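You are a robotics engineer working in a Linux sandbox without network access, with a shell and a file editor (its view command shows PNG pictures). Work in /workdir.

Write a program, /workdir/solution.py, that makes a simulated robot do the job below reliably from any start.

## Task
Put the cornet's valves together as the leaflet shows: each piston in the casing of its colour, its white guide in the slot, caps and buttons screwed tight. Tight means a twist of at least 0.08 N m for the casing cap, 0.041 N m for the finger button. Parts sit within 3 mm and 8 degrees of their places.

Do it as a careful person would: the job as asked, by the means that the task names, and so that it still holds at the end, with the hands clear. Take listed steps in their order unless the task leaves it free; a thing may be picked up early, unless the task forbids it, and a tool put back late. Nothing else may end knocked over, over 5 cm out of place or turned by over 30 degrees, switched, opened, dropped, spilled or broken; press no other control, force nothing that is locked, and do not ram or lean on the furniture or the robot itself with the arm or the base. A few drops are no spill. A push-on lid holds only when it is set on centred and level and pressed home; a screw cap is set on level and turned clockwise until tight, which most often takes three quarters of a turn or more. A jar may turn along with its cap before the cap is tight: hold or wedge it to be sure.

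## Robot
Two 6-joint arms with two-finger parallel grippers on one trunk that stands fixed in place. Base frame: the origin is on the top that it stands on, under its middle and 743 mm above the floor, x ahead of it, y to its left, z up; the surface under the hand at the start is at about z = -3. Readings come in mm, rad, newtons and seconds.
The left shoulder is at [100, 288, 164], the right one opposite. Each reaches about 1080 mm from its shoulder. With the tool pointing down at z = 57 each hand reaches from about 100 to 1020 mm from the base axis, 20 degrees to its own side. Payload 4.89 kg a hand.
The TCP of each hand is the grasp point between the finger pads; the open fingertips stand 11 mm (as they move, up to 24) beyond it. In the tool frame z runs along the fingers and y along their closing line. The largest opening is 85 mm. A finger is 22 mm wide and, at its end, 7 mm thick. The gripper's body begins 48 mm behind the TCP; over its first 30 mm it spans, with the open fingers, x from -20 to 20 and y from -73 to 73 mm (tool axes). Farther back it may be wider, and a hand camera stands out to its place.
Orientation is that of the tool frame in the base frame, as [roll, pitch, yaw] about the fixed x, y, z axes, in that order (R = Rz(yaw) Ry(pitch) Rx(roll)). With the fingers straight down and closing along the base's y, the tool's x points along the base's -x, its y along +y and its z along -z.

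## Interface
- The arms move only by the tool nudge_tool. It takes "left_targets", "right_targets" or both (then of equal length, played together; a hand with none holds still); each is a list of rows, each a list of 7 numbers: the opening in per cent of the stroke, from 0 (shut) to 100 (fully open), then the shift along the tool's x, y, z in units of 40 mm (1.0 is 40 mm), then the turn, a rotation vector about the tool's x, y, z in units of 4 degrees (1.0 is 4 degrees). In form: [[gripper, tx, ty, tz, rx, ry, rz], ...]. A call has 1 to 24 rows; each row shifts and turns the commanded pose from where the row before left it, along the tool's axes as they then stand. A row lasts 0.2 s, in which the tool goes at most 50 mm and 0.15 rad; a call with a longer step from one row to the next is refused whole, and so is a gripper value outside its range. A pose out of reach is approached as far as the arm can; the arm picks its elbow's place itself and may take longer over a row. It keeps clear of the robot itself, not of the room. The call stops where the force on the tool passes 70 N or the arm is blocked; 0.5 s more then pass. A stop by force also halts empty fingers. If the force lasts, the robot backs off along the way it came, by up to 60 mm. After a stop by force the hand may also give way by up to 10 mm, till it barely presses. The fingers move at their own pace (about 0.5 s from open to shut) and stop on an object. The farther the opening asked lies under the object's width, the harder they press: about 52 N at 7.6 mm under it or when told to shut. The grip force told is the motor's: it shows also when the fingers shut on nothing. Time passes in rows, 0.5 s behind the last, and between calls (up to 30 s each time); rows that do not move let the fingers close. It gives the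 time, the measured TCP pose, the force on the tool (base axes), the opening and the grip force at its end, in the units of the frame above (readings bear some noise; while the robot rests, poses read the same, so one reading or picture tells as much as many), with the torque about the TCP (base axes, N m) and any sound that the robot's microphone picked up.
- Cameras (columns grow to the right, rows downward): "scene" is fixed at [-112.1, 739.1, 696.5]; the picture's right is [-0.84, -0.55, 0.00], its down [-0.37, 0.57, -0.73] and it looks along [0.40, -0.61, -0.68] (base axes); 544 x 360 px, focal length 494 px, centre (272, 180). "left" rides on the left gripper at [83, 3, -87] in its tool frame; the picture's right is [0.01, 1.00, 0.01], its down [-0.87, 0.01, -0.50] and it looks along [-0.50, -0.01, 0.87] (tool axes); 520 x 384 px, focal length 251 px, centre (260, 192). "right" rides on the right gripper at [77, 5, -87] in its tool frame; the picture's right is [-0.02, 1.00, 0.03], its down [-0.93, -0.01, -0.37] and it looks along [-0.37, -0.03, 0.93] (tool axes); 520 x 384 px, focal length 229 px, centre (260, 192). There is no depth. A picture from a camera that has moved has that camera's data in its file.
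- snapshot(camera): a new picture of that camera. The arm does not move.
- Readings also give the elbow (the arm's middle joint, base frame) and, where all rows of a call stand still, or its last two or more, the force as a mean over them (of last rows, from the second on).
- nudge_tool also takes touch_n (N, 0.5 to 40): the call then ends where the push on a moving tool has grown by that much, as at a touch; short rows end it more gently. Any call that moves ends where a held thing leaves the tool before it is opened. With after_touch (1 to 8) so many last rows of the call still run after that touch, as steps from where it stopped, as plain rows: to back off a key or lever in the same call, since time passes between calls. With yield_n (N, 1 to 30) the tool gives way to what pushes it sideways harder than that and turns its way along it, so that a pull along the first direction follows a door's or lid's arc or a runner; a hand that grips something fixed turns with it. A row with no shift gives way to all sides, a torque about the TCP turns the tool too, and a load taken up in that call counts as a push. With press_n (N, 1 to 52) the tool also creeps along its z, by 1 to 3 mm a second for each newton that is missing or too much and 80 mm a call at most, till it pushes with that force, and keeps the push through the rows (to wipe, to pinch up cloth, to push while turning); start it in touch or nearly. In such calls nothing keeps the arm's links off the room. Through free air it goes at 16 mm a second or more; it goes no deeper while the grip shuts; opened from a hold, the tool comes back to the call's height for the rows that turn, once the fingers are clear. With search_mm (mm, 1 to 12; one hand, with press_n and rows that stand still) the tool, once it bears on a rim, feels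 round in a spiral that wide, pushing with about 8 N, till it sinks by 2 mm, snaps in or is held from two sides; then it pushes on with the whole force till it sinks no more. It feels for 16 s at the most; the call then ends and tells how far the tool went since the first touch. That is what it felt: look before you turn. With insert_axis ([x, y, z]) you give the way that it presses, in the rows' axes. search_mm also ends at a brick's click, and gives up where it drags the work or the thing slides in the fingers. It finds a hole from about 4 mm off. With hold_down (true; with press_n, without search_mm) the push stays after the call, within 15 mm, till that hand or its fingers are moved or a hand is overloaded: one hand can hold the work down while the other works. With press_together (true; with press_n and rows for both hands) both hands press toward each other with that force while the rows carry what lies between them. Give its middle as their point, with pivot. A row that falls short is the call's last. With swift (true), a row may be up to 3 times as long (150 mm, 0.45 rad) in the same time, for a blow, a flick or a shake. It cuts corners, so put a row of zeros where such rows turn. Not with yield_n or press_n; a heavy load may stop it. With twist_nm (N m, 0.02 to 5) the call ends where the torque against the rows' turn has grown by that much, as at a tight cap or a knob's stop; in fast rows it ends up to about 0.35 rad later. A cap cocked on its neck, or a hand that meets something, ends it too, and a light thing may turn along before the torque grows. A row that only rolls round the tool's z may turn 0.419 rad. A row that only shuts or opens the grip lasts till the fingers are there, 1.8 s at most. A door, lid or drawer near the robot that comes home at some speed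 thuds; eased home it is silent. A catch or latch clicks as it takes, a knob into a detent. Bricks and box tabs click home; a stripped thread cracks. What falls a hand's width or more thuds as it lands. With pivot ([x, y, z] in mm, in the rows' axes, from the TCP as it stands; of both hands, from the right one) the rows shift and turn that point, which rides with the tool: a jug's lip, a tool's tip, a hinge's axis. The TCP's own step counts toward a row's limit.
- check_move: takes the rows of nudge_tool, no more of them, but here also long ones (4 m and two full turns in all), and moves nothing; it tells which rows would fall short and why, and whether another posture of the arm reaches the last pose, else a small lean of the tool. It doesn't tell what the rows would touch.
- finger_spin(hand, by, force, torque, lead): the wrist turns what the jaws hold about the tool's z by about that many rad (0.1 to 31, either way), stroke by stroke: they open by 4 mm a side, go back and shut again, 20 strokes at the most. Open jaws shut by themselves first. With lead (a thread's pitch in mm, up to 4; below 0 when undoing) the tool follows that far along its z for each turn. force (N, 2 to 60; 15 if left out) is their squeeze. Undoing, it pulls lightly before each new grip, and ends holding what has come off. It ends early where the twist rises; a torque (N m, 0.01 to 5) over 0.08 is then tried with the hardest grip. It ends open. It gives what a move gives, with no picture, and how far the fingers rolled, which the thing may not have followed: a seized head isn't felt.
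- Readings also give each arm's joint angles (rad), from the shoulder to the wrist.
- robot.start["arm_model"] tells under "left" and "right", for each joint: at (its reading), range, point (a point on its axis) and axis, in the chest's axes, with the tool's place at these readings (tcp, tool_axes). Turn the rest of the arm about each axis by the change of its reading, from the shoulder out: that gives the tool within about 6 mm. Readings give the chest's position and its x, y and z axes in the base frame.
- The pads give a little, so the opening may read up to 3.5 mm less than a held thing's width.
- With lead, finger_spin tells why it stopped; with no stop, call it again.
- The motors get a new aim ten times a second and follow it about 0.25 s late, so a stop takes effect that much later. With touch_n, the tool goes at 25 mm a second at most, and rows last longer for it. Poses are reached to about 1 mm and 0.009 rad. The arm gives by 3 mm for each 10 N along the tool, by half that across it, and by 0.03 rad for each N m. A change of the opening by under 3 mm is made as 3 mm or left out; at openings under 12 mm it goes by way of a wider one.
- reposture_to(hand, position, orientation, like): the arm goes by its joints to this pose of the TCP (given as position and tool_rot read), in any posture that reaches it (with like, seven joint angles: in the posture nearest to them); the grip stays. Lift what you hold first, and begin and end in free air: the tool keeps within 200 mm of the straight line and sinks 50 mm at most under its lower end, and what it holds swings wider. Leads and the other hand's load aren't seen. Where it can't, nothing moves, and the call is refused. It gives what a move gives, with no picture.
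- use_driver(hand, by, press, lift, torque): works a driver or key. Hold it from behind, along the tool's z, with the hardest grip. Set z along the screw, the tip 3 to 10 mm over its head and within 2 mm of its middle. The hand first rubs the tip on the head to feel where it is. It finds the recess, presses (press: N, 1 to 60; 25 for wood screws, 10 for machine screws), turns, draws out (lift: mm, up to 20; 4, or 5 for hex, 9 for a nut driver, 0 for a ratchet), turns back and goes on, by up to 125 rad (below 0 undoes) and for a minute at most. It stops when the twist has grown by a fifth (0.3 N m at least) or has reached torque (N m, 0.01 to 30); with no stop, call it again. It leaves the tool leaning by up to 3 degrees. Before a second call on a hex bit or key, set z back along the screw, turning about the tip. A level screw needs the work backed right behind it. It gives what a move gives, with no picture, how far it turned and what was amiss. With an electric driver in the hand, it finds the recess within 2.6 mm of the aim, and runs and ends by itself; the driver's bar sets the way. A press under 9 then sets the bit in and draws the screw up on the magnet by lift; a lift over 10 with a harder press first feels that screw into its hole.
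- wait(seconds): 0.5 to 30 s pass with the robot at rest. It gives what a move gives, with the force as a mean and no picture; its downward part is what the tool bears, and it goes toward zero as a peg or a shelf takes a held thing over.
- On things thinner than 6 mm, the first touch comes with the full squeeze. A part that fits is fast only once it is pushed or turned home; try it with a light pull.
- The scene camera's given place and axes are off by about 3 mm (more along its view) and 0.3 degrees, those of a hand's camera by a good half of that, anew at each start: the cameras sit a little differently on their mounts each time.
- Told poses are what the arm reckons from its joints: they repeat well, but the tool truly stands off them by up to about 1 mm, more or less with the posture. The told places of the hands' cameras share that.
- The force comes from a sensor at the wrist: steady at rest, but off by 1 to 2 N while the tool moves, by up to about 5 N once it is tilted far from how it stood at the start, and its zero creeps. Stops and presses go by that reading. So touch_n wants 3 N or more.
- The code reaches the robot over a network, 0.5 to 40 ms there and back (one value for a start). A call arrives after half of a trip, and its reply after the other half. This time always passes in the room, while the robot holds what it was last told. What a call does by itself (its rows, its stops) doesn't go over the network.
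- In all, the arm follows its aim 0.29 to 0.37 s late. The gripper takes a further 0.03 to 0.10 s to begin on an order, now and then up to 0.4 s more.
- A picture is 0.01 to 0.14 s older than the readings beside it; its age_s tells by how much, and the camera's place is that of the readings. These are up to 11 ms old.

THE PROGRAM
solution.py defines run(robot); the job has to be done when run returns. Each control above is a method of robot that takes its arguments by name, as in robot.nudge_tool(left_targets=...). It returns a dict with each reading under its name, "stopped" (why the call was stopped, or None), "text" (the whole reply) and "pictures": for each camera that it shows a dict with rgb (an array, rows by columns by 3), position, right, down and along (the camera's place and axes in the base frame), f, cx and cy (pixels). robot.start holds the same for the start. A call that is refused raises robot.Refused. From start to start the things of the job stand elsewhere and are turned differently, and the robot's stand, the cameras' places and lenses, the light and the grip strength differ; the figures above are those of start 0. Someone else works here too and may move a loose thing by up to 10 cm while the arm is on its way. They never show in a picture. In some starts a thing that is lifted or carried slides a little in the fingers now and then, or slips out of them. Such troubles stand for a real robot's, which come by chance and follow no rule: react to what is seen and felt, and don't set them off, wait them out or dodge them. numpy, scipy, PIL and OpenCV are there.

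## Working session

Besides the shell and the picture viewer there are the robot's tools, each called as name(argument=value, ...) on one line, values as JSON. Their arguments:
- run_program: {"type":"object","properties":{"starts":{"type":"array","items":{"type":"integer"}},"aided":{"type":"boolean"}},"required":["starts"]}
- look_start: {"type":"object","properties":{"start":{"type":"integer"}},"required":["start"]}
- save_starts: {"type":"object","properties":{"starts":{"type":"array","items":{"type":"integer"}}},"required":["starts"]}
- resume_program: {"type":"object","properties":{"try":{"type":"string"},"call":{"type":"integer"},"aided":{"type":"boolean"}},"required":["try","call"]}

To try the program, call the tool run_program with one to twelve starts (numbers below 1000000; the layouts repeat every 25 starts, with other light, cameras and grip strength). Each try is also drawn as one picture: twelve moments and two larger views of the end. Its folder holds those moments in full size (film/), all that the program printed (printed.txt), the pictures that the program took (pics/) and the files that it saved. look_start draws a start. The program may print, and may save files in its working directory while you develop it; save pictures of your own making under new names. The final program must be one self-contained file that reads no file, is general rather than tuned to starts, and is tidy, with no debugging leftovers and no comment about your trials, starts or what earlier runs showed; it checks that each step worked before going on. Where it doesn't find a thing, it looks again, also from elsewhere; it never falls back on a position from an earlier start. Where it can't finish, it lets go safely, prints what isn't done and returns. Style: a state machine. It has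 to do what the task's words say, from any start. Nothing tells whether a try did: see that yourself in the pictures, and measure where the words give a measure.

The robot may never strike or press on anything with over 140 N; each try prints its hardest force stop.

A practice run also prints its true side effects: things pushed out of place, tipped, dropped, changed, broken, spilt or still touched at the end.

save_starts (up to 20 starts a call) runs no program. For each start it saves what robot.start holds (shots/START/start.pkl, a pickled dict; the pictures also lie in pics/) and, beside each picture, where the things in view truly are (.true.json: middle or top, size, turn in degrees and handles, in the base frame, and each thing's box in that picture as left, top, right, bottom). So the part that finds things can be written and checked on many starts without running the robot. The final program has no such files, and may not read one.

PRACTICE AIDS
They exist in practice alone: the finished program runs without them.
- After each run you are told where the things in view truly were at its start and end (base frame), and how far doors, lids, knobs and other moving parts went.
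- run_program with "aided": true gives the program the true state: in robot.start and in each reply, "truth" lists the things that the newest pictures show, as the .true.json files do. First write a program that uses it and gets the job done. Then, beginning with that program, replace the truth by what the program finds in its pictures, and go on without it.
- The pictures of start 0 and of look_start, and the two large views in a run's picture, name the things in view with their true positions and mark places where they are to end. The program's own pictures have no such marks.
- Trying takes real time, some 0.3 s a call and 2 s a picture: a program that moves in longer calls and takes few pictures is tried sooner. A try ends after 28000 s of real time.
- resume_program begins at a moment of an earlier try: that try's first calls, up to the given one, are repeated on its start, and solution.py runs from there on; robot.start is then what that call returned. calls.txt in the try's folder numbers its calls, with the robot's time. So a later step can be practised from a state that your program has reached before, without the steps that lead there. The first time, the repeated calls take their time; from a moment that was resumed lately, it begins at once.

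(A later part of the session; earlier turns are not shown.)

```bash
cd /workdir && cat dev/src/c_*.py dev/src/d_*.py
```

```text
# ------------------------------------------------------------------------------ things on the bench

@dataclass(frozen=True)
class Kind:
    name: str
    sections: tuple         # (from, to, radius) along the axis, from the foot; the fingers take the last
    bite: float             # how far the fingertips then reach below the part's top
    entry: float            # height of the foot over the casing's rim where it meets the valve
    seat: float             # and where it comes to rest
    rings: tuple            # (height, radius, weight) of the circles that show as edges
    plain: tuple = ()       # (height, radius) of circles on faces without any edge
    chance: float = 0.0     # the evidence for it that clutter gives
    twist: float = 0.0      # N m that count as tight

    @property
    def height(self):
        return self.sections[-1][1]


STEM_TOP = 25.9
SPRING = Kind("spring", ((0, 36, 7.4),), bite=11, entry=0, seat=STEM_TOP - 130,
              rings=((0, 7.3, 1), (36, 7.3, 1)), chance=8)
PISTON = Kind("piston", ((0, 64, 8.3), (64, 94, 2.3)), bite=21, entry=0, seat=STEM_TOP - 94,
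              rings=((0, 8.3, 1), (45.5, 8.3, 1), (64, 7.8, 1), (94, 2, 2)), plain=((52, 8.3), (57, 8.3)))
CAP = Kind("cap", ((0, 10, 12.6),), bite=7.5, entry=STEM_TOP, seat=-5,
           rings=((0, 12.6, 1), (0, 10.7, 0.5), (8, 12.6, 0.6), (10, 10.7, 1), (10, 2.6, 3)), plain=((10, 6.7),),
           chance=12, twist=0.08)
BUTTON = Kind("button", ((0, 6, 4.2), (6, 14, 8.5)), bite=8.5, entry=STEM_TOP, seat=STEM_TOP - 3.6,
              rings=((0, 4.1, 1), (0, 2, 1), (6, 8.4, 1), (14, 7.6, 1.3)), plain=((14, 3.5),), twist=0.041)
ORDER = (SPRING, PISTON, CAP, BUTTON)
SMALL_KINDS = (SPRING, CAP, BUTTON)
CONVINCING = 9.0
HUES = {"red": 35, "green": 135, "blue": -108}

CASING_PLACES, RIM_HEIGHT, BORE, NECK = (27.0, 0.0, -27.0), 133.5, 9.1, 10.7
GUIDE_RADIUS, GUIDE_HEIGHTS = 10.2, (58.5, 60.0, 61.5, 63.0)
RACK_PLACES, RACK_FLOOR = (-55.0, 0.0, 55.0), 12.0
CORNET_BOARD = ((-60, -180, 0), (60, 180, 12))
RACK_BOARD = ((-95, -93, 0), (95, 37, 8))
TRAY_BOARD = ((-95, -65, 0), (95, 65, 8))
CORNET_BLOCKS = (((-29, -45, 11), (29, 45, 37)), ((20, -128, 11), (48, -112, 85)))
RACK_PEGS, TRAY_PEGS = ((-60, 4.5, 13),), ((30, 9.3, 3), (-30, 4.5, 10))    # rows of three: y, radius, height
RACK_BLOCK = ((-80, -16, 7), (80, 16, 35))
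CORNET_TUBES = (
    ((-24, 178, 97, 13), (-24, 165, 97, 12), (-24, 150, 97, 7), (-24, -122, 97, 6), (-24, -141, 87, 6),
     (-24, -147, 67, 6), (-24, -140, 47, 6), (-24, -122, 38, 6), (-24, -85, 38, 6), (0, -55, 40, 6), (0, -38, 42, 6)),
    ((0, -38, 62, 6), (0, -108, 62, 6), (0, -116, 71, 6), (0, -108, 80, 6), (0, -38, 80, 6)),
    ((0, 38, 62, 6), (0, 78, 62, 6), (0, 86, 71, 6), (0, 78, 80, 6), (0, 38, 80, 6)),
    ((-10, 0, 60, 6), (-32, 0, 60, 6), (-40, 0, 68, 6), (-32, 0, 77, 6), (-10, 0, 77, 6)),
    ((0, 38, 42, 6), (0, 58, 41, 6), (35, 88, 40, 6), (35, 112, 40, 6), (35, 130, 47, 6), (35, 137, 67, 6.5),
     (35, 130, 86, 6.5), (35, 112, 93, 6.5), (35, 0, 93, 8.5), (35, -70, 93, 11.5), (35, -110, 93, 15.5),
     (35, -140, 93, 22), (35, -161, 93, 31), (35, -174, 93, 42), (35, -184, 93, 59)))
LEAFLET_HALF = (210.0, 148.5)
BASE_FRAME = Pose(np.zeros(3), np.eye(3))
UNEXPLORED = (((130, -150, 0), (390, 150, 190)), ((390, -400, 0), (760, 400, 270)))     # avoided until it is seen


@dataclass(frozen=True, eq=False)
class Part:
    kind: Kind
    size: float
    centre: np.ndarray
    axis: np.ndarray = field(default_factory=UP.copy)   # from the foot to the top
    colour: str = None
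    guide: np.ndarray = None                            # the way that a piston's guide points
    strength: float = math.inf                          # how strongly the pictures speak for it
    examined: bool = False

    def at(self, height):
        """The point of the axis at a nominal height over the foot."""
        return self.centre + (height - self.kind.height / 2) * self.size * self.axis

    @property
    def top(self):
        return self.at(self.kind.height)

    @property
    def width(self):
        return 2 * self.kind.sections[-1][2] * self.size

    @property
    def tilt(self):
        return float(angle_between(self.axis, UP))

    def solids(self):
        return [Cone(self.at(low), self.at(high), radius * self.size) for low, high, radius in self.kind.sections]

    def spheres(self):
        return np.pad(np.concatenate([solid.hull[::2] for solid in self.solids()]), ((0, 0), (0, 1)))

    def overlaps(self, other):
        return norm((self.centre - other.centre)[:2]) < 14

    def straightened(self):
        """What is nearly upright or nearly level is taken to be so."""
        tilt = 90 * round(self.tilt / 90)
        return replace(self, axis=unit(self.axis * ([1, 1, 0] if tilt == 90 else UP))) if abs(self.tilt - tilt) < 8 else self

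    def between_pads(self):
        """A part in the tool frame, as the closing pads centre and align it."""
        return replace(self, centre=self.centre * [1, 0, 1], axis=unit(self.axis * [1, 0, 1]))

    def seen_from(self, pose):
        guide = None if self.guide is None else self.guide @ pose.R
        return replace(self, centre=pose.into(self.centre), axis=self.axis @ pose.R, guide=guide)

    def carried_by(self, pose):
        guide = None if self.guide is None else pose.R @ self.guide
        return replace(self, centre=pose.out(self.centre), axis=pose.R @ self.axis, guide=guide)


@dataclass(frozen=True)
class Fixture:
    """Something screwed to the table: its origin on the table, its turn and its size factor."""
    origin: np.ndarray
    yaw: float
    size: float = 1.0

    @property
    def frame(self):
        return Pose(self.origin, turn(UP, self.yaw))

    def at(self, points):
        return self.frame.out(np.asarray(points, float) * self.size)

    def box(self, corners):
        return Box(self.frame, *(np.array(corners, float) * self.size))

    def cone(self, start, end):
        return Cone(self.at(start[:3]), self.at(end[:3]), start[3] * self.size, end[3] * self.size)


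@dataclass(eq=False)
class Valve:
    place: float            # along the cornet
    colour: str
    parts: list = field(default_factory=list)

    @property
    def lacks(self):
        return ORDER[len(self.parts):]

    def at(self, cornet, height):
        """The point of the casing's axis at a nominal height over its rim."""
        return cornet.at((0, self.place, RIM_HEIGHT + height))


class Bench:
    """What is known of the table and of everything that stands on it."""

    def __init__(self):
        self.level = -5.0
        self.leaflet = None     # pose of the printed face: x to the left, y up the sheet, z out of its back
        self.cornet = self.rack = self.tray = None
        self.parts = []         # the loose ones, and guesses at them
        self.valves = []
        self.fixed = self.fixed_things()

    @property
    def size(self):
        return self.cornet.size

    def settle(self, cornet):
        """Takes the table's height and the size factor from the exactly measured cornet."""
        self.cornet, self.level = cornet, cornet.origin[2]
        self.rack = Fixture(np.r_[self.rack.origin[:2], self.level], self.rack.yaw, cornet.size)
        self.tray = Fixture(np.r_[self.tray.origin[:2], self.level], self.tray.yaw)
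        self.fixed = self.fixed_things()

    def boards(self):
        boards = ((self.cornet, CORNET_BOARD), (self.rack, RACK_BOARD), (self.tray, TRAY_BOARD))
        return [fixture.box(corners) for fixture, corners in boards if fixture]

    def uprights(self):
        """The fixed things that stand up from the table and the boards."""
        solids = [Cone((0, 0, -10), (0, 0, 100), 54), Cone(*MAST)]
        if self.leaflet is not None:
            width, height = LEAFLET_HALF
            floor = Pose(self.leaflet.p * [1, 1, 0] + self.level * UP, turn(UP, bearing(self.leaflet.R[:, 1])))
            solids += [Box(self.leaflet, (-width - 3, -height - 3, -2), (width + 3, height + 3, 10)),
                       Box(floor, (0, -width, 0), (130, width, 150))]
        if self.cornet:
            solids += [self.cornet.box(block) for block in CORNET_BLOCKS]
            solids += [self.cornet.cone(a, b) for tube in CORNET_TUBES for a, b in zip(tube, tube[1:])]
            for y in CASING_PLACES:
                solids += [self.cornet.cone((0, y, 37, 12), (0, y, RIM_HEIGHT - 7, 11.7)),
                           self.cornet.cone((0, y, RIM_HEIGHT - 7, NECK), (0, y, RIM_HEIGHT, NECK))]
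        if self.rack:
            solids.append(self.rack.box(RACK_BLOCK))
        return solids

    def pegs(self):
        """The pegs and screw heads on the boards."""
        solids = []
        for fixture, (low, high), rows in ((self.cornet, CORNET_BOARD, ()), (self.rack, RACK_BOARD, RACK_PEGS), (self.tray, TRAY_BOARD, TRAY_PEGS)):
            pegs = [(x, *row) for x in RACK_PLACES for row in rows]
            pegs += [(x, y, 3.3, 2) for x in (low[0] + 7.5, high[0] - 7.5) for y in (low[1] + 7.5, high[1] - 7.5)]
            solids += [fixture.cone((x, y, high[2], r), (x, y, high[2] + height, r)) for x, y, r, height in pegs if fixture]
        return solids

    def fixed_things(self):
        table = Box(BASE_FRAME, (-900, -1500, -400), (1500, 1500, self.level))
        unexplored = [] if self.cornet else [Box(BASE_FRAME, *corners) for corners in UNEXPLORED]
        return [table] + self.boards() + self.uprights() + self.pegs() + unexplored

    def solids(self, without=None):
        parts = [part for part in self.parts if part.strength > CONVINCING and part is not without]
        parts += [part for valve in self.valves for part in valve.parts]
        return self.fixed + [solid for part in parts for solid in part.solids()]

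    def floor(self, points):
        """Height of the table or the board under each point."""
        heights = np.full(points.shape[:-1], self.level)
        for board in self.boards():
            on_it = (np.abs(board.frame.into(points))[..., :2] < board.half[:2]).all(-1)
            heights = np.where(on_it, self.level + 2 * board.half[2], heights)
        return heights


# ---------------------------------------------------------------------------------------- pictures

class View:
    """A picture of a hand camera. Its mount error is shared by all pictures of that camera."""

    def __init__(self, picture, tool, opening, mount_error, arms):
        self.rgb = np.ascontiguousarray(picture["rgb"], np.uint8)
        self.told = Pose(np.array(picture["position"], float), np.array([picture[key] for key in ("right", "down", "along")]).T)
        self.focal, self.middle = picture["f"], np.array([picture["cx"], picture["cy"]]) - 0.5
        self.tool, self.opening, self.mount_error, self.arms = tool, opening, mount_error, arms
        logs = np.log(self.rgb.astype(np.float32) + 12)
        self.shade = logs.mean(-1)
        self.tint = logs @ np.array([[0.707, 0.408], [-0.707, 0.408], [0, -0.816]], np.float32)

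    def sharp_edges(self):
        colour = np.dstack([self.shade, 0.8 * blur(self.tint, 1)])
        tensor = edge_tensor(colour - 0.5 * blur(colour, 3), 0.6)
        strength = tensor[..., :1] + tensor[..., 2:]
        scale = strength ** 2 + (0.025 + 2.2 * np.percentile(strength[:200], 30)) ** 2
        uu, uv, vv = np.moveaxis(blur(tensor * strength / scale, 2), -1, 0)
        tensor *= strength / (scale + 0.5 * blur(strength, 3)[..., None] ** 2)
        return np.dstack([tensor, uu + vv - np.hypot(uu - vv, 2 * uv), np.ones_like(uu)]) * self.clear_of()[..., None]

    @functools.lru_cache(48)
    def edges(self, smear):
        """For each pixel: its edge as a tensor of strength 0 to 1, how tangled the edges round it are, and 1 if it is free."""
        return blur(self.sharp_edges, smear) if smear else self.sharp_edges

    @property
    def camera(self):
        error = self.mount_error
        return Pose(self.told.p + self.tool.R @ error[:3], self.told.R @ Rotation.from_rotvec(error[3:]).as_matrix())

    def project(self, points):
        local = self.camera.into(points)
        return local[..., :2] / np.maximum(local[..., 2:], 1e-3) * self.focal + self.middle

    def sample(self, image, points):
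        """The image's values where these points appear; 0 outside it."""
        return read_pixels(image, self.project(points))

    def read_edges(self, edges, points, ways):
        """At each point: the strength of the edge along its way, that of any edge, and the map's other channels."""
        camera = self.camera
        x, y, z = np.moveaxis(camera.into(points), -1, 0).astype(np.float32)
        a, b, c = np.moveaxis(ways @ camera.R, -1, 0).astype(np.float32)
        u, v = a * z - x * c, b * z - y * c
        pixels = np.stack([x, y], -1) * (self.focal / np.maximum(z, 1))[..., None] + np.float32(self.middle)
        uu, uv, vv, *others = np.moveaxis(read_pixels(edges, pixels), -1, 0)
        return (uu * v * v - 2 * uv * u * v + vv * u * u) / (u * u + v * v + 1e-6), uu + vv, *others

    def covered(self, hulls, grow):
        """The pixels that convex things cover."""
        mask, camera = np.zeros(self.rgb.shape[:2], np.uint8), self.camera
        for hull in hulls:
            local = camera.into(hull)
            front, back = local[local[:, 2] > 8], local[local[:, 2] <= 8, None]
            if len(front):
                cut = front + (back - front) * (front[:, 2:] - 8) / (front[:, 2:] - back[..., 2:])
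                local = np.r_[front, cut.reshape(-1, 3)]
                outline = cv2.convexHull(np.rint(local[:, :2] / local[:, 2:] * self.focal + self.middle).astype(np.int32))
                cv2.fillConvexPoly(mask, outline, 1)
        return cv2.dilate(mask, disc(grow)) > 0

    def clear_of(self, solids=(), grow=2):
        """1 where neither the robot nor one of the solids is in the picture."""
        corners = np.array(list(itertools.product((-0.8, 0.8), repeat=3)))
        hand = [self.tool.out((piece[:, None, :3] + piece[:, None, 3:] * corners).reshape(-1, 3))
                for piece in finger_pieces(self.opening) + [HAND_BODY[:3]]]
        robot = self.covered(hand + [link.hull for link in self.arms], 5)
        return (~robot & ~self.covered([solid.hull for solid in solids], grow)).astype(np.float32)


def read_pixels(image, pixels):
    flat = np.clip(pixels.reshape(-1, 2), -9, 9999).astype(np.float32)
    rows = np.pad(flat, ((0, -len(flat) % 1024), (0, 0))).reshape(-1, 1024, 2)
    values = cv2.remap(image, rows, None, cv2.INTER_LINEAR)
    return values.reshape(-1, *image.shape[2:])[:len(flat)].reshape(pixels.shape[:-1] + image.shape[2:])


def edge_tensor(channels, sigma):
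    """For each pixel, the direction of its edge as a tensor (uu, uv, vv) whose trace is the edge's strength."""
    dv, du = np.gradient(blur(channels, sigma).reshape(channels.shape), axis=(0, 1))
    tensor = np.dstack([dot(du, du), dot(du, dv), dot(dv, dv)])
    return tensor / np.sqrt(tensor[..., :1] + tensor[..., 2:] + 1e-6)


def disc(radius):
    span = np.arange(-int(radius), int(radius) + 1)
    return (np.hypot(span, span[:, None]) <= radius + 0.3).astype(np.uint8)


def blur(image, sigma):
    return cv2.GaussianBlur(np.asarray(image, np.float32), (0, 0), sigma)


def grid(xs, ys, z=0.0):
    x, y = np.meshgrid(xs, ys, indexing="ij")
    return np.stack([x, y, np.full(x.shape, float(z))], -1)


def border(low, high, step):
    """Points round a rectangle, and the outward direction at each."""
    points, outward = [], []
    for axis, sign in itertools.product((0, 1), (-1, 1)):
        for along in np.arange(low[1 - axis] + step / 2, high[1 - axis], step):
            point = np.zeros(3)
            point[axis], point[1 - axis] = (high if sign > 0 else low)[axis], along
            points.append(point)
            outward.append(sign * np.eye(3)[axis])
    return np.array(points), np.array(outward)
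```

```bash
cd /workdir && cat dev/src/e_*.py dev/src/f_*.py
```

```text
# ------------------------------------------------------------------------ finding the fixed things

def feature_points(views):
    """Places in the room of features that are recognised in two views."""
    sift, found, points = cv2.SIFT_create(), [], [np.zeros((0, 3))]
    for view in views:
        grey = cv2.normalize(view.shade, None, 0, 255, cv2.NORM_MINMAX, cv2.CV_8U)
        spots, looks = sift.detectAndCompute(grey, view.clear_of().astype(np.uint8))
        if len(spots) > 2:
            sights = np.c_[(cv2.KeyPoint_convert(spots) - view.middle) / view.focal, np.ones(len(spots))]
            found.append((view.camera.p, unit(sights) @ view.camera.R.T, looks))
    for (eye_a, rays_a, looks_a), (eye_b, rays_b, looks_b) in itertools.combinations(found, 2):
        pairs = [(best.queryIdx, best.trainIdx) for best, second in cv2.BFMatcher().knnMatch(looks_a, looks_b, 2)
                 if best.distance < 0.8 * second.distance]
        if pairs:
            a, b = rays_a[[i for i, _ in pairs]], rays_b[[j for _, j in pairs]]
            normal = np.cross(a, b)
            depth = dot(np.cross(eye_b - eye_a, b), normal) / np.maximum(dot(normal, normal), 1e-9)
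            meet = (np.abs(unit(normal) @ (eye_b - eye_a)) < 5) & (norm(normal) > 0.2) & (depth > 60) & (depth < 700)
            points.append((eye_a + depth[:, None] * a)[meet])
    return np.concatenate(points)


def find_leaflet(views, level):
    """The pose of the leaflet's face, or None: the leaning plane with most features, and the sheet's outline in it."""
    points = feature_points(views)
    points = points[points[:, 2] > level + 25]
    if len(points) < 30:
        return None
    a, b, c = points[np.random.default_rng(0).integers(len(points), size=(3, 2000))]
    backs = unit(np.cross(b - a, c - a))
    backs *= -np.sign(backs[:, 2:])
    on_plane = (np.abs(backs @ points.T - dot(backs, a)[:, None]) < 6) & (np.abs(backs[:, 2:] + 0.5) < 0.3)
    points = points[on_plane[np.argmax(on_plane.sum(1))]]
    if len(points) < 25:
        return None
    back = np.linalg.svd(points - points.mean(0), full_matrices=False)[2][2]
    back *= -np.sign(back[2])
    left = unit(np.cross(UP, back))
    up, half = np.cross(back, left), np.array(LEAFLET_HALF)
    middle = points.mean(0)
    face = Pose(middle + (half[1] - (middle[2] - level) / up[2]) * up, np.stack([left, up, back], 1))
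    span = np.percentile(face.into(points)[:, 0], (4, 96))
    shifts = np.arange(span[1] - half[0] - 10, span[0] + half[0] + 10, 2.0)
    if not len(shifts):
        return None
    contrast = 0
    for side in (-half[0], half[0]):
        line = face.out(grid(shifts + side, np.linspace(-140, 140, 30)))
        seen = 0
        for view in views:
            colour, clear = blur(np.dstack([view.shade, 2 * view.tint]), 1), view.clear_of()
            jump = norm(view.sample(colour, line + 3 * left) - view.sample(colour, line - 3 * left))
            seen = seen + view.sample(clear, line)[..., None] * np.dstack([np.minimum(jump, 0.3), np.ones(jump.shape)])
        contrast = contrast + seen[..., 0].sum(1) / (seen[..., 1].sum(1) + 5)
    return face.shifted(shifts[np.argmax(contrast)] * left)


def match_print(views, leaflet):
    """Spots of the leaflet's print matched between views: spot numbers, view numbers and pixels."""
    sheet = leaflet.out(grid(np.arange(-205, 205), np.arange(-143, 143)))
    flats, usable = [], []
    for view in views:
        flat = view.sample(view.shade, sheet)
        flats.append(blur(flat, 1.2) - blur(flat, 5))
        facing = dot(unit(sheet - view.camera.p), leaflet.R[:, 2]) > 0.3
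        clear = (view.sample(view.clear_of(), sheet) > 0.99) & facing
        usable.append(cv2.erode(clear.astype(np.uint8), np.ones((39, 39)), borderValue=0) > 0)
    count = np.sum(usable, 0)
    mean = (np.sum(np.multiply(flats, usable), 0) / np.maximum(count, 1)).astype(np.float32)
    spots = cv2.goodFeaturesToTrack(mean, 150, 0.03, 12, mask=(count > 2).astype(np.uint8), blockSize=9)
    matches = []
    for spot, (column, row) in enumerate([] if spots is None else spots[:, 0].astype(int)):
        seen_in = [i for i in range(len(views)) if usable[i][row, column]]
        nearest = min(seen_in, key=lambda i: norm(views[i].camera.p - sheet[row, column]))
        patch = flats[nearest][row - 10:row + 11, column - 10:column + 11]
        found = []
        for i in seen_in:
            likeness = cv2.matchTemplate(flats[i][row - 19:row + 20, column - 19:column + 20], patch, cv2.TM_CCOEFF_NORMED)
            a, b = np.unravel_index(likeness.argmax(), likeness.shape)
            if likeness[a, b] > 0.85 and 0 < a < 18 and 0 < b < 18:
                shift = np.array([a, b]) - 9 + peak_offset(likeness[a - 1:a + 2, b - 1:b + 2])
                found.append((spot, i, views[i].project(sheet[row, column] + leaflet.R[:, :2] @ shift)))
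        matches += found if len(found) > 2 else []
    return matches


def peak_offset(c):
    """Where the top of a 3 x 3 patch lies, from its middle."""
    mixed = (c[2, 2] + c[0, 0] - c[2, 0] - c[0, 2]) / 4
    curve = [[c[2, 1] + c[0, 1] - 2 * c[1, 1], mixed], [mixed, c[1, 2] + c[1, 0] - 2 * c[1, 1]]]
    return np.clip(-np.linalg.pinv(curve) @ [c[2, 1] - c[0, 1], c[1, 2] - c[1, 0]] / 2, -1, 1)


def pad_offset(views):
    """How far the camera has to be shifted for the edges of the finger pads to appear where they do."""
    view, edges = views[0], sum(edge_tensor(np.sqrt(view.rgb.mean(-1, keepdims=True)), 0.7) for view in views)
    y, tip = view.opening / 2, fingertip(view.opening)
    outline, outward = (array[:, [2, 0, 1]] for array in border((y + 1.75, tip - 36.8), (y + 7.1, tip - 2.5), 1.3))
    weights = np.tile(1 + 4 * np.abs(outward[:, 2]), 2)
    points, ways = (np.r_[array, array * [1, -1, 1]] for array in (outline + PAD_HALF_WIDTH * EX, np.cross(outward, EX)))
    return maximise(lambda shifts: view.read_edges(edges, view.tool.out(points - shifts[:, None]), ways @ view.tool.R.T)[0] @ weights,
                    np.zeros(3), (1.5, 1, 2), 10, 400)[0]


def calibrate_camera(views, leaflet):
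    """Finds a camera's mount error from the leaflet's print and the finger pads. Gives the refined leaflet, or None."""
    mount_error, scale = views[0].mount_error, np.array([2, 2, 2, 0.004, 0.004, 0.004])
    for pad_weight in (0, 3, 3):
        matches = match_print(views, leaflet)
        if len(matches) < 40:
            return None
        spots, seen_in, pixels = (np.array(column) for column in zip(*matches))
        spots = np.unique(spots, return_inverse=True)[1]
        sights = unit(np.c_[(pixels - views[0].middle) / views[0].focal, np.ones(len(pixels))])
        by_pads = mount_error[:3] + np.clip(pad_offset(views), -1.5, 1.5)

        def triangulate(error):
            mount_error[:] = error * scale
            cameras = Pose.stack([view.camera for view in views])[seen_in]
            rays = np.einsum("nij,nj->ni", cameras.R, sights)
            aside = np.eye(3) - rays[:, :, None] * rays[:, None]
            normal, right = np.zeros((spots.max() + 1, 3, 3)), np.zeros((spots.max() + 1, 3, 1))
            np.add.at(normal, spots, aside)
            np.add.at(right, spots, aside @ cameras.p[..., None])
            points = np.linalg.solve(normal, right)[..., 0]
            ways = unit(points[spots] - cameras.p)
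            misses = np.einsum("nij,nj->ni", aside, ways).ravel() * views[0].focal
            return points, np.r_[misses, 0.3 * error, np.tile(0.2 * pad_weight * (mount_error[:3] - by_pads), 40)]

        fit = least_squares(lambda error: triangulate(error)[1], mount_error / scale, loss="soft_l1", f_scale=0.2)
        local = leaflet.into(triangulate(fit.x)[0])
        plane = least_squares(lambda c: local[:, 2] - c[0] - local[:, :2] @ c[1:], np.zeros(3), loss="cauchy").x
        leaflet = Pose(leaflet.out(plane[0] * UP), leaflet.R @ Rotation.from_rotvec([plane[2], -plane[1], 0]).as_matrix())
    return leaflet


BENCH_AREA = ((-40, -560), (660, 560))


def wood_map(view, bench):
    """How much warmer than the table each pixel is, from 0 to 1, times its weight; and that weight."""
    clear = view.clear_of(bench.uprights())
    spots = grid(*(np.arange(low, high, 12) for low, high in zip(*BENCH_AREA)), bench.level)
    warmth = view.tint @ np.float32([1, 0.25])
    on_table = view.sample(warmth, spots)[view.sample(clear, spots) > 0.99]
    if len(on_table) < 50:
        return np.zeros((*clear.shape, 2), np.float32)
    limit = max(np.median(on_table) + 0.1, 0.04)
    return np.dstack([np.clip((warmth - limit) / 0.1 + 0.5, 0, 1) * clear, clear])


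def mean_over(views, maps, points, doubt=0.3):
    """The weighted mean over the views of maps that hold (value times weight, weight)."""
    seen = sum(view.sample(image, points) for view, image in zip(views, maps))
    return seen[..., 0] / (seen[..., 1] + doubt)


def find_boards(views, bench):
    """Puts the cornet, the piston rack and the tray on the bench. Tells whether they were found."""
    maps = [wood_map(view, bench) for view in views]
    spots = grid(*(np.arange(low, high, 3) for low, high in zip(*BENCH_AREA)), bench.level + 8)
    wood = cv2.morphologyEx((mean_over(views, maps, spots) > 0.65).astype(np.uint8), cv2.MORPH_OPEN, disc(1))
    cores, count = ndimage.label(cv2.erode(ndimage.binary_fill_holes(wood).astype(np.uint8), disc(10), borderValue=0))
    boards = []
    for label in range(1, count + 1):
        corners = cv2.boxPoints(cv2.minAreaRect(spots[cores == label][:, :2].astype(np.float32))).astype(float)
        short, long = sorted((corners[1] - corners[0], corners[2] - corners[1]), key=norm)
        if 30 < norm(short) < 110 and norm(long) > 80:
            boards.append((norm(long) + 63, np.r_[corners.mean(0), bench.level], float(bearing(long))))
    if len(boards) < 3:
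        return False
    (length, middle, lie), *others = sorted(boards, key=lambda board: -board[0])[:3]
    size = length / (2 * CORNET_BOARD[1][1])
    block = grid(np.arange(-75, 76, 10), (-12, 12), RACK_BLOCK[1][2] - 3)
    racks = [(Fixture(middle - turn(UP, lie + yaw) @ (np.mean(RACK_BOARD, 0) * [size, size, 0]), wrap(lie + yaw), size), i)
             for i, (_, middle, lie) in enumerate(others) for yaw in (0, 180)]
    bench.rack, i = max(racks, key=lambda rack: mean_over(views, maps, rack[0].at(block)).mean() + 3 * norm(
        np.std([tint_of(views, rack[0].at((x, 0, RACK_FLOOR + 55)), 4) for x in RACK_PLACES], 0)))
    bench.cornet = max((Fixture(middle, wrap(lie + yaw), size) for yaw in (-90, 90)),
                       key=lambda cornet: cornet.frame.into(bench.rack.origin)[1])     # the rack is at the mouthpiece's end
    bench.tray = Fixture(others[1 - i][1], bench.cornet.yaw + wrap(2 * (others[1 - i][2] - bench.cornet.yaw)) / 2)
    for band in (8, 3, 1.5):
        maps = [wood_map(view, bench) for view in views]
        bench.cornet = fit_board(views, maps, bench.cornet, CORNET_BOARD, band, True)
        bench.level = bench.cornet.origin[2]
        for name, corners, size in (("rack", RACK_BOARD, bench.size), ("tray", TRAY_BOARD, 1.0)):
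            board = getattr(bench, name)
            board = Fixture(np.r_[board.origin[:2], bench.level], board.yaw, size)
            setattr(bench, name, fit_board(views, maps, board, corners, band, False))
    return True


def fit_board(views, maps, board, corners, band, any_size):
    """Moves a board till its outline parts wood from table in all views."""
    edge, outward = border(*corners, 14)

    def score(rows):
        frames, inner, outer = Pose(rows[:, :3], turn(UP, rows[:, 3])), 0, 0
        ways = outward @ np.swapaxes(frames.R, 1, 2)
        for view, wood in zip(views, maps):
            far_side = dot(board.frame.into(view.camera.p) - edge * board.size, outward) < 0
            outline = frames.out((edge + np.outer(far_side, UP) * corners[1][2]) * rows[:, 4, None, None])
            inner, outer = inner + view.sample(wood, outline - band * ways), outer + view.sample(wood, outline + band * ways)
        return ((inner[..., 0] + 0.5) / (inner[..., 1] + 1) - (outer[..., 0] + 0.5) / (outer[..., 1] + 1)).mean(1)

    spread = band * np.array([0.7, 0.7, 0.5 * any_size, 0.25, 0.003 * any_size])
    best = maximise(score, [*board.origin, board.yaw, board.size], spread, 6, 120)[0]
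    return Fixture(best[:3], best[3], best[4])


def fit_rims(views, cornet):
    """The cornet as placed by the bright rims of its casings, and how well they match, up to 1."""
    ways, middles = heading(np.arange(-160, 161, 10)), grid(0, CASING_PLACES).reshape(-1, 1, 3)

    def score(rows):
        frames, total = Pose(rows[:, :3], turn(UP, rows[:, 3])), 0
        rings = [frames.out((middles + radius * ways).reshape(-1, 3) * rows[:, 4, None, None])
                 for radius in (BORE - width, (BORE + NECK) / 2, NECK + width)]
        for view, shade in zip(views, shades):
            inside, rim, outside = (view.sample(shade, ring) for ring in rings)
            total += (np.tanh(2 * (rim - inside)) + np.tanh(2 * (rim - outside))).mean(1) / 2
        return total / len(views) - 0.02 * (rows[:, 3] - cornet.yaw) ** 2

    best = np.r_[cornet.at(RIM_HEIGHT * UP), cornet.yaw, cornet.size]
    for width, share in ((1.5, 1), (0.6, 0.25)):
        shades = [blur(view.shade, 0.8 * width) for view in views]
        best, match = maximise(score, best, share * np.array([2, 2, 3, 0.5, 0.015]), 10)
    return Fixture(best[:3] - RIM_HEIGHT * best[4] * UP, best[3], best[4]), match


def tint_of(views, middle, radius, axis=UP):
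    """The tint of a band round this axis."""
    ways = heading(np.arange(0, 360, 10))[:, :2] @ np.array(across(axis))
    tints = [np.zeros((1, 2))]
    for view in views:
        sight = view.camera.p - middle
        points = middle + radius * ways[ways @ unit(sight - dot(sight, axis) * axis) > 0.7] + np.outer((-3, 0, 3), axis)[:, None]
        tints.append(view.sample(view.tint, points)[view.sample(view.clear_of(), points) > 0.99])
    return np.median(np.concatenate(tints), 0)


def name_colours(tints):
    """The colours, all different, that suit these tints best."""
    return max(itertools.permutations(HUES, len(tints)), key=lambda names: sum(heading(HUES[name])[:2] @ unit(tint) for name, tint in zip(names, tints)))


# ---------------------------------------------------------------------------- recognising the parts

# What a probe adds to the evidence: weights of the edge along it, of any edge, of tangled edges; and a constant.
EDGE, QUIET, TANGLED = (1.5, -0.5, 0, -0.22), (0, -0.5, 0, 0.13), (0, 0, 0.6, -0.17)
COIL, COIL_OUTLINE = (0.2, 0.2, 0.4, -0.28), (1.0, 0, 0, -0.22)
VIEW_ANGLES = np.arange(0, 181, 4)


@functools.cache
def probes(kind):
    """Where a part shows edges and where it shows none, in a frame whose x is turned toward the camera.

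    Gives the probes' places, directions and scoring, and their weights for each angle between axis and sight.
    """
    rows = []

    def ring(height, radius, scoring, weight, outside=False, step=3.0):
        ways = heading(np.linspace(0, 360, max(8, round(2 * math.pi * radius / step)), endpoint=False))
        rows.extend((radius * way + height * UP, np.cross(UP, way), scoring, weight * 2 * math.pi * radius / len(ways), outside) for way in ways)

    for height, radius, weight in kind.rings:
        ring(height, radius, EDGE, weight)
    for height, radius in kind.plain:
        ring(height, radius, QUIET, 1, step=5)
    for low, high, radius in kind.sections:
        count = max(3, round((high - low) / 5))
        for height, sign in itertools.product(np.linspace(low, high, 2 * count + 1)[1::2], (-1, 1)):
            rows.append(((0, sign * radius, height), UP, COIL_OUTLINE if kind is SPRING else EDGE, (high - low) / count, False))
            rows.append(((0, sign * (radius + 3.5), height), UP, QUIET, (high - low) / count, True))
            if kind is SPRING:
                rows.extend(((x, sign * y, height), EY, COIL, 3, False) for x, y in ((0, 5), (4, 2), (-4, 2)))
        ring(low - 2.5, radius + 2.5, QUIET, 1, True, 5)
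        ring(high + 2.5, radius + 2.5, QUIET, 1, True, 5)
    if kind is BUTTON:
        ring(6, 5.5, TANGLED, 1)
    places, ways, scoring, lengths, outside = (np.array(column, float) for column in zip(*rows))
    sights = heading(VIEW_ANGLES)[:, [1, 2, 0]]
    rays = places[:, None] + sights[:, None, None] * np.arange(-40, 40, 0.5)[:, None]
    gaps = distance_to([Cone(low * UP, high * UP, radius) for low, high, radius in kind.sections], rays)
    shown = np.where(outside, gaps.min(-1) > 2.3, (gaps[..., 80:].min(-1) > -0.25) | (scoring[:, 2] > 0) & (kind is SPRING))
    return places - kind.height / 2 * UP, ways, scoring, shown * lengths * norm(np.cross(ways, sights[:, None]))


def evidence(views, kind, size, centres, axes, smear=0.0):
    """How strongly the views speak for a part at each of these centres; axes is one axis or one for each centre."""
    places, ways, scoring, weights = probes(kind)
    sums = []
    for view in views:
        sight = unit(view.camera.p - centres)
        frames = np.swapaxes(axes_round(axes, sight + 1e-6), -1, -2)
        edges = view.edges(round(2 * smear * view.focal / norm(view.camera.p - centres.mean(0))) / 2)
        along, strength, tangle, clear = view.read_edges(edges, centres[:, None] + size * places @ frames, ways @ frames)
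        values = along * scoring[:, 0] + strength * scoring[:, 1] + tangle * scoring[:, 2] + clear * scoring[:, 3]
        index = angle_between(axes, sight)[:, None] / VIEW_ANGLES[1] * 0.9999
        below = index[:, 0].astype(int)
        sums.append(dot(values, weights[below] * (1 - index % 1) + weights[below + 1] * (index % 1)))
    return np.mean(np.minimum(sums, np.sort(sums, 0)[-min(2, len(views))] + 15), 0) - kind.chance / (1 + smear)


def refine(views, part, shift, lean, supports=()):
    """The part moved and tilted, by about that many mm and degrees, to where it matches best and rests on the supports."""
    sideways = np.radians(across(part.axis))
    hull = part.spheres()[:, :3] - part.centre

    def score(rows, smear):
        centres, tilts = part.centre + rows[:, :3], rows[:, 3:] @ sideways
        total = evidence(views, part.kind, part.size, centres, unit(part.axis + tilts), smear)
        if supports:
            turns = Rotation.from_rotvec(np.cross(part.axis, unit(part.axis + tilts))).as_matrix()
            gaps = distance_to(supports, Pose(centres, turns).out(hull), 12.0).min(-1)
            total -= 6 * np.maximum(np.abs(gaps) - 1.2, 0) + np.minimum(norm(rows[:, 3:]) * 0.4, 3)
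        return total

    best, spread = np.zeros(5), np.r_[np.broadcast_to(shift, 3), lean, lean]
    for smear, share in ((0.8, 1), (0, 0.35)):
        best, strength = maximise(lambda rows: score(rows, smear), best, share * spread, 5, 100)
    return replace(part, centre=part.centre + best[:3], axis=unit(part.axis + best[3:] @ sideways), strength=strength)


def resting_height(kind, axis):
    """How high a part's centre is over its lowest point."""
    return np.max([radius * norm(axis[..., :2]) - (height - kind.height / 2) * axis[..., 2]
                   for *ends, radius in kind.sections for height in ends], 0)


def resting_axes(kind):
    """The ways that a part may stand, lie or lean, in groups."""
    if kind is PISTON:
        return [[UP], heading(np.arange(0, 360, 8))]
    if kind is SPRING:
        return [[UP], heading(np.arange(0, 180, 15))]
    leaning = unit(UP + 0.45 * heading(np.arange(0, 360, 45)))
    return [[UP], [-UP], heading(np.arange(0, 360, 24)), np.r_[leaning, -leaning]]


def best_guess(views, bench, spot, kind, axes, reach):
    """The best match for a part that rests near a spot with one of these axes."""
    floor = spot * [1, 1, 0] + grid(*[np.arange(-reach, reach + 1, 2)] * 2).reshape(-1, 3)
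    floor[:, 2] = bench.floor(floor)
    axes = np.repeat(axes, len(floor), 0)
    centres = np.resize(floor, axes.shape) + bench.size * np.outer(resting_height(kind, axes), UP)
    scores = evidence(views, kind, bench.size, centres, axes, 1.0)
    return Part(kind, bench.size, centres[np.argmax(scores)], axes[np.argmax(scores)], strength=scores.max())


def recognise(views, bench, spot, kinds=SMALL_KINDS, reach=10.0):
    """The likeliest part near a spot."""
    supports = [solid for solid in bench.fixed if solid.distance(spot) < 80]
    found = [refine(views, best_guess(views, bench, spot, kind, axes, reach), (1.5, 1.5, 2), 7, supports)
             for kind in kinds for axes in resting_axes(kind)]
    return strongest(found)


def strongest(parts):
    return max(parts, key=lambda part: part.strength)


def spot_parts(views, bench, spots, wanted, most):
    """Rough guesses at the small parts on the wanted spots of a grid. They lie where the edges are tangled."""
    clears = [view.clear_of(bench.uprights()) for view in views]
    maps = [np.dstack([view.edges(1.5)[..., 3] * clear, clear]) for view, clear in zip(views, clears)]
    tangle = np.max([mean_over(views, maps, spots + height * UP, 1.0) for height in (6, 12, 20)], 0)
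    peaks = (tangle == ndimage.maximum_filter(tangle, 7)) & (tangle > 0.05) & wanted
    guesses = []
    for spot in spots[peaks][np.argsort(-tangle[peaks])][:most]:
        showing = [view for view, clear in zip(views, clears) if view.sample(clear, spot + 8 * UP) > 0.9]
        nearest = sorted(showing, key=lambda view: norm(view.camera.p - spot))[:8]
        if len(nearest) > 1:
            guesses.append(strongest(best_guess(nearest, bench, spot, kind, axes, 10 if len(axes) == 1 else 6)
                                     for kind in SMALL_KINDS for axes in resting_axes(kind)))
    return [guess for guess in guesses
            if guess is strongest(other for other in guesses if other.overlaps(guess))]


def guide_profile(views, piston):
    """For the ways round a piston: how much whiter it is there than on both sides, and how squarely it is seen."""
    ways = heading(np.arange(360))[:, :2] @ np.array(across(piston.axis))
    points = np.array([piston.at(height) + GUIDE_RADIUS * piston.size * ways for height in GUIDE_HEIGHTS])
    contrasts, facings = [], []
    for view in views:
        white = ndimage.uniform_filter1d(view.sample(np.log(view.rgb.min(-1) + np.float32(12)), points).mean(0), 17, mode="wrap")
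        sides = np.array([np.roll(white, 21), np.roll(white, -21)])
        contrasts.append(white - (sides.max(0) + sides.mean(0)) / 2)
        sight = unit(view.camera.p - points.mean((0, 1)))
        facings.append(ways @ sight / max(norm(np.cross(sight, piston.axis)), 0.55) * view.sample(view.clear_of(), points[0]))
    weights = np.maximum(np.array(facings) - 0.45, 0) ** 2
    return ways, np.sum(weights * contrasts, 0) / (weights.sum(0) + 0.02), np.max(facings, 0)


def seen_in_hand(view, hold):
    return hold
```

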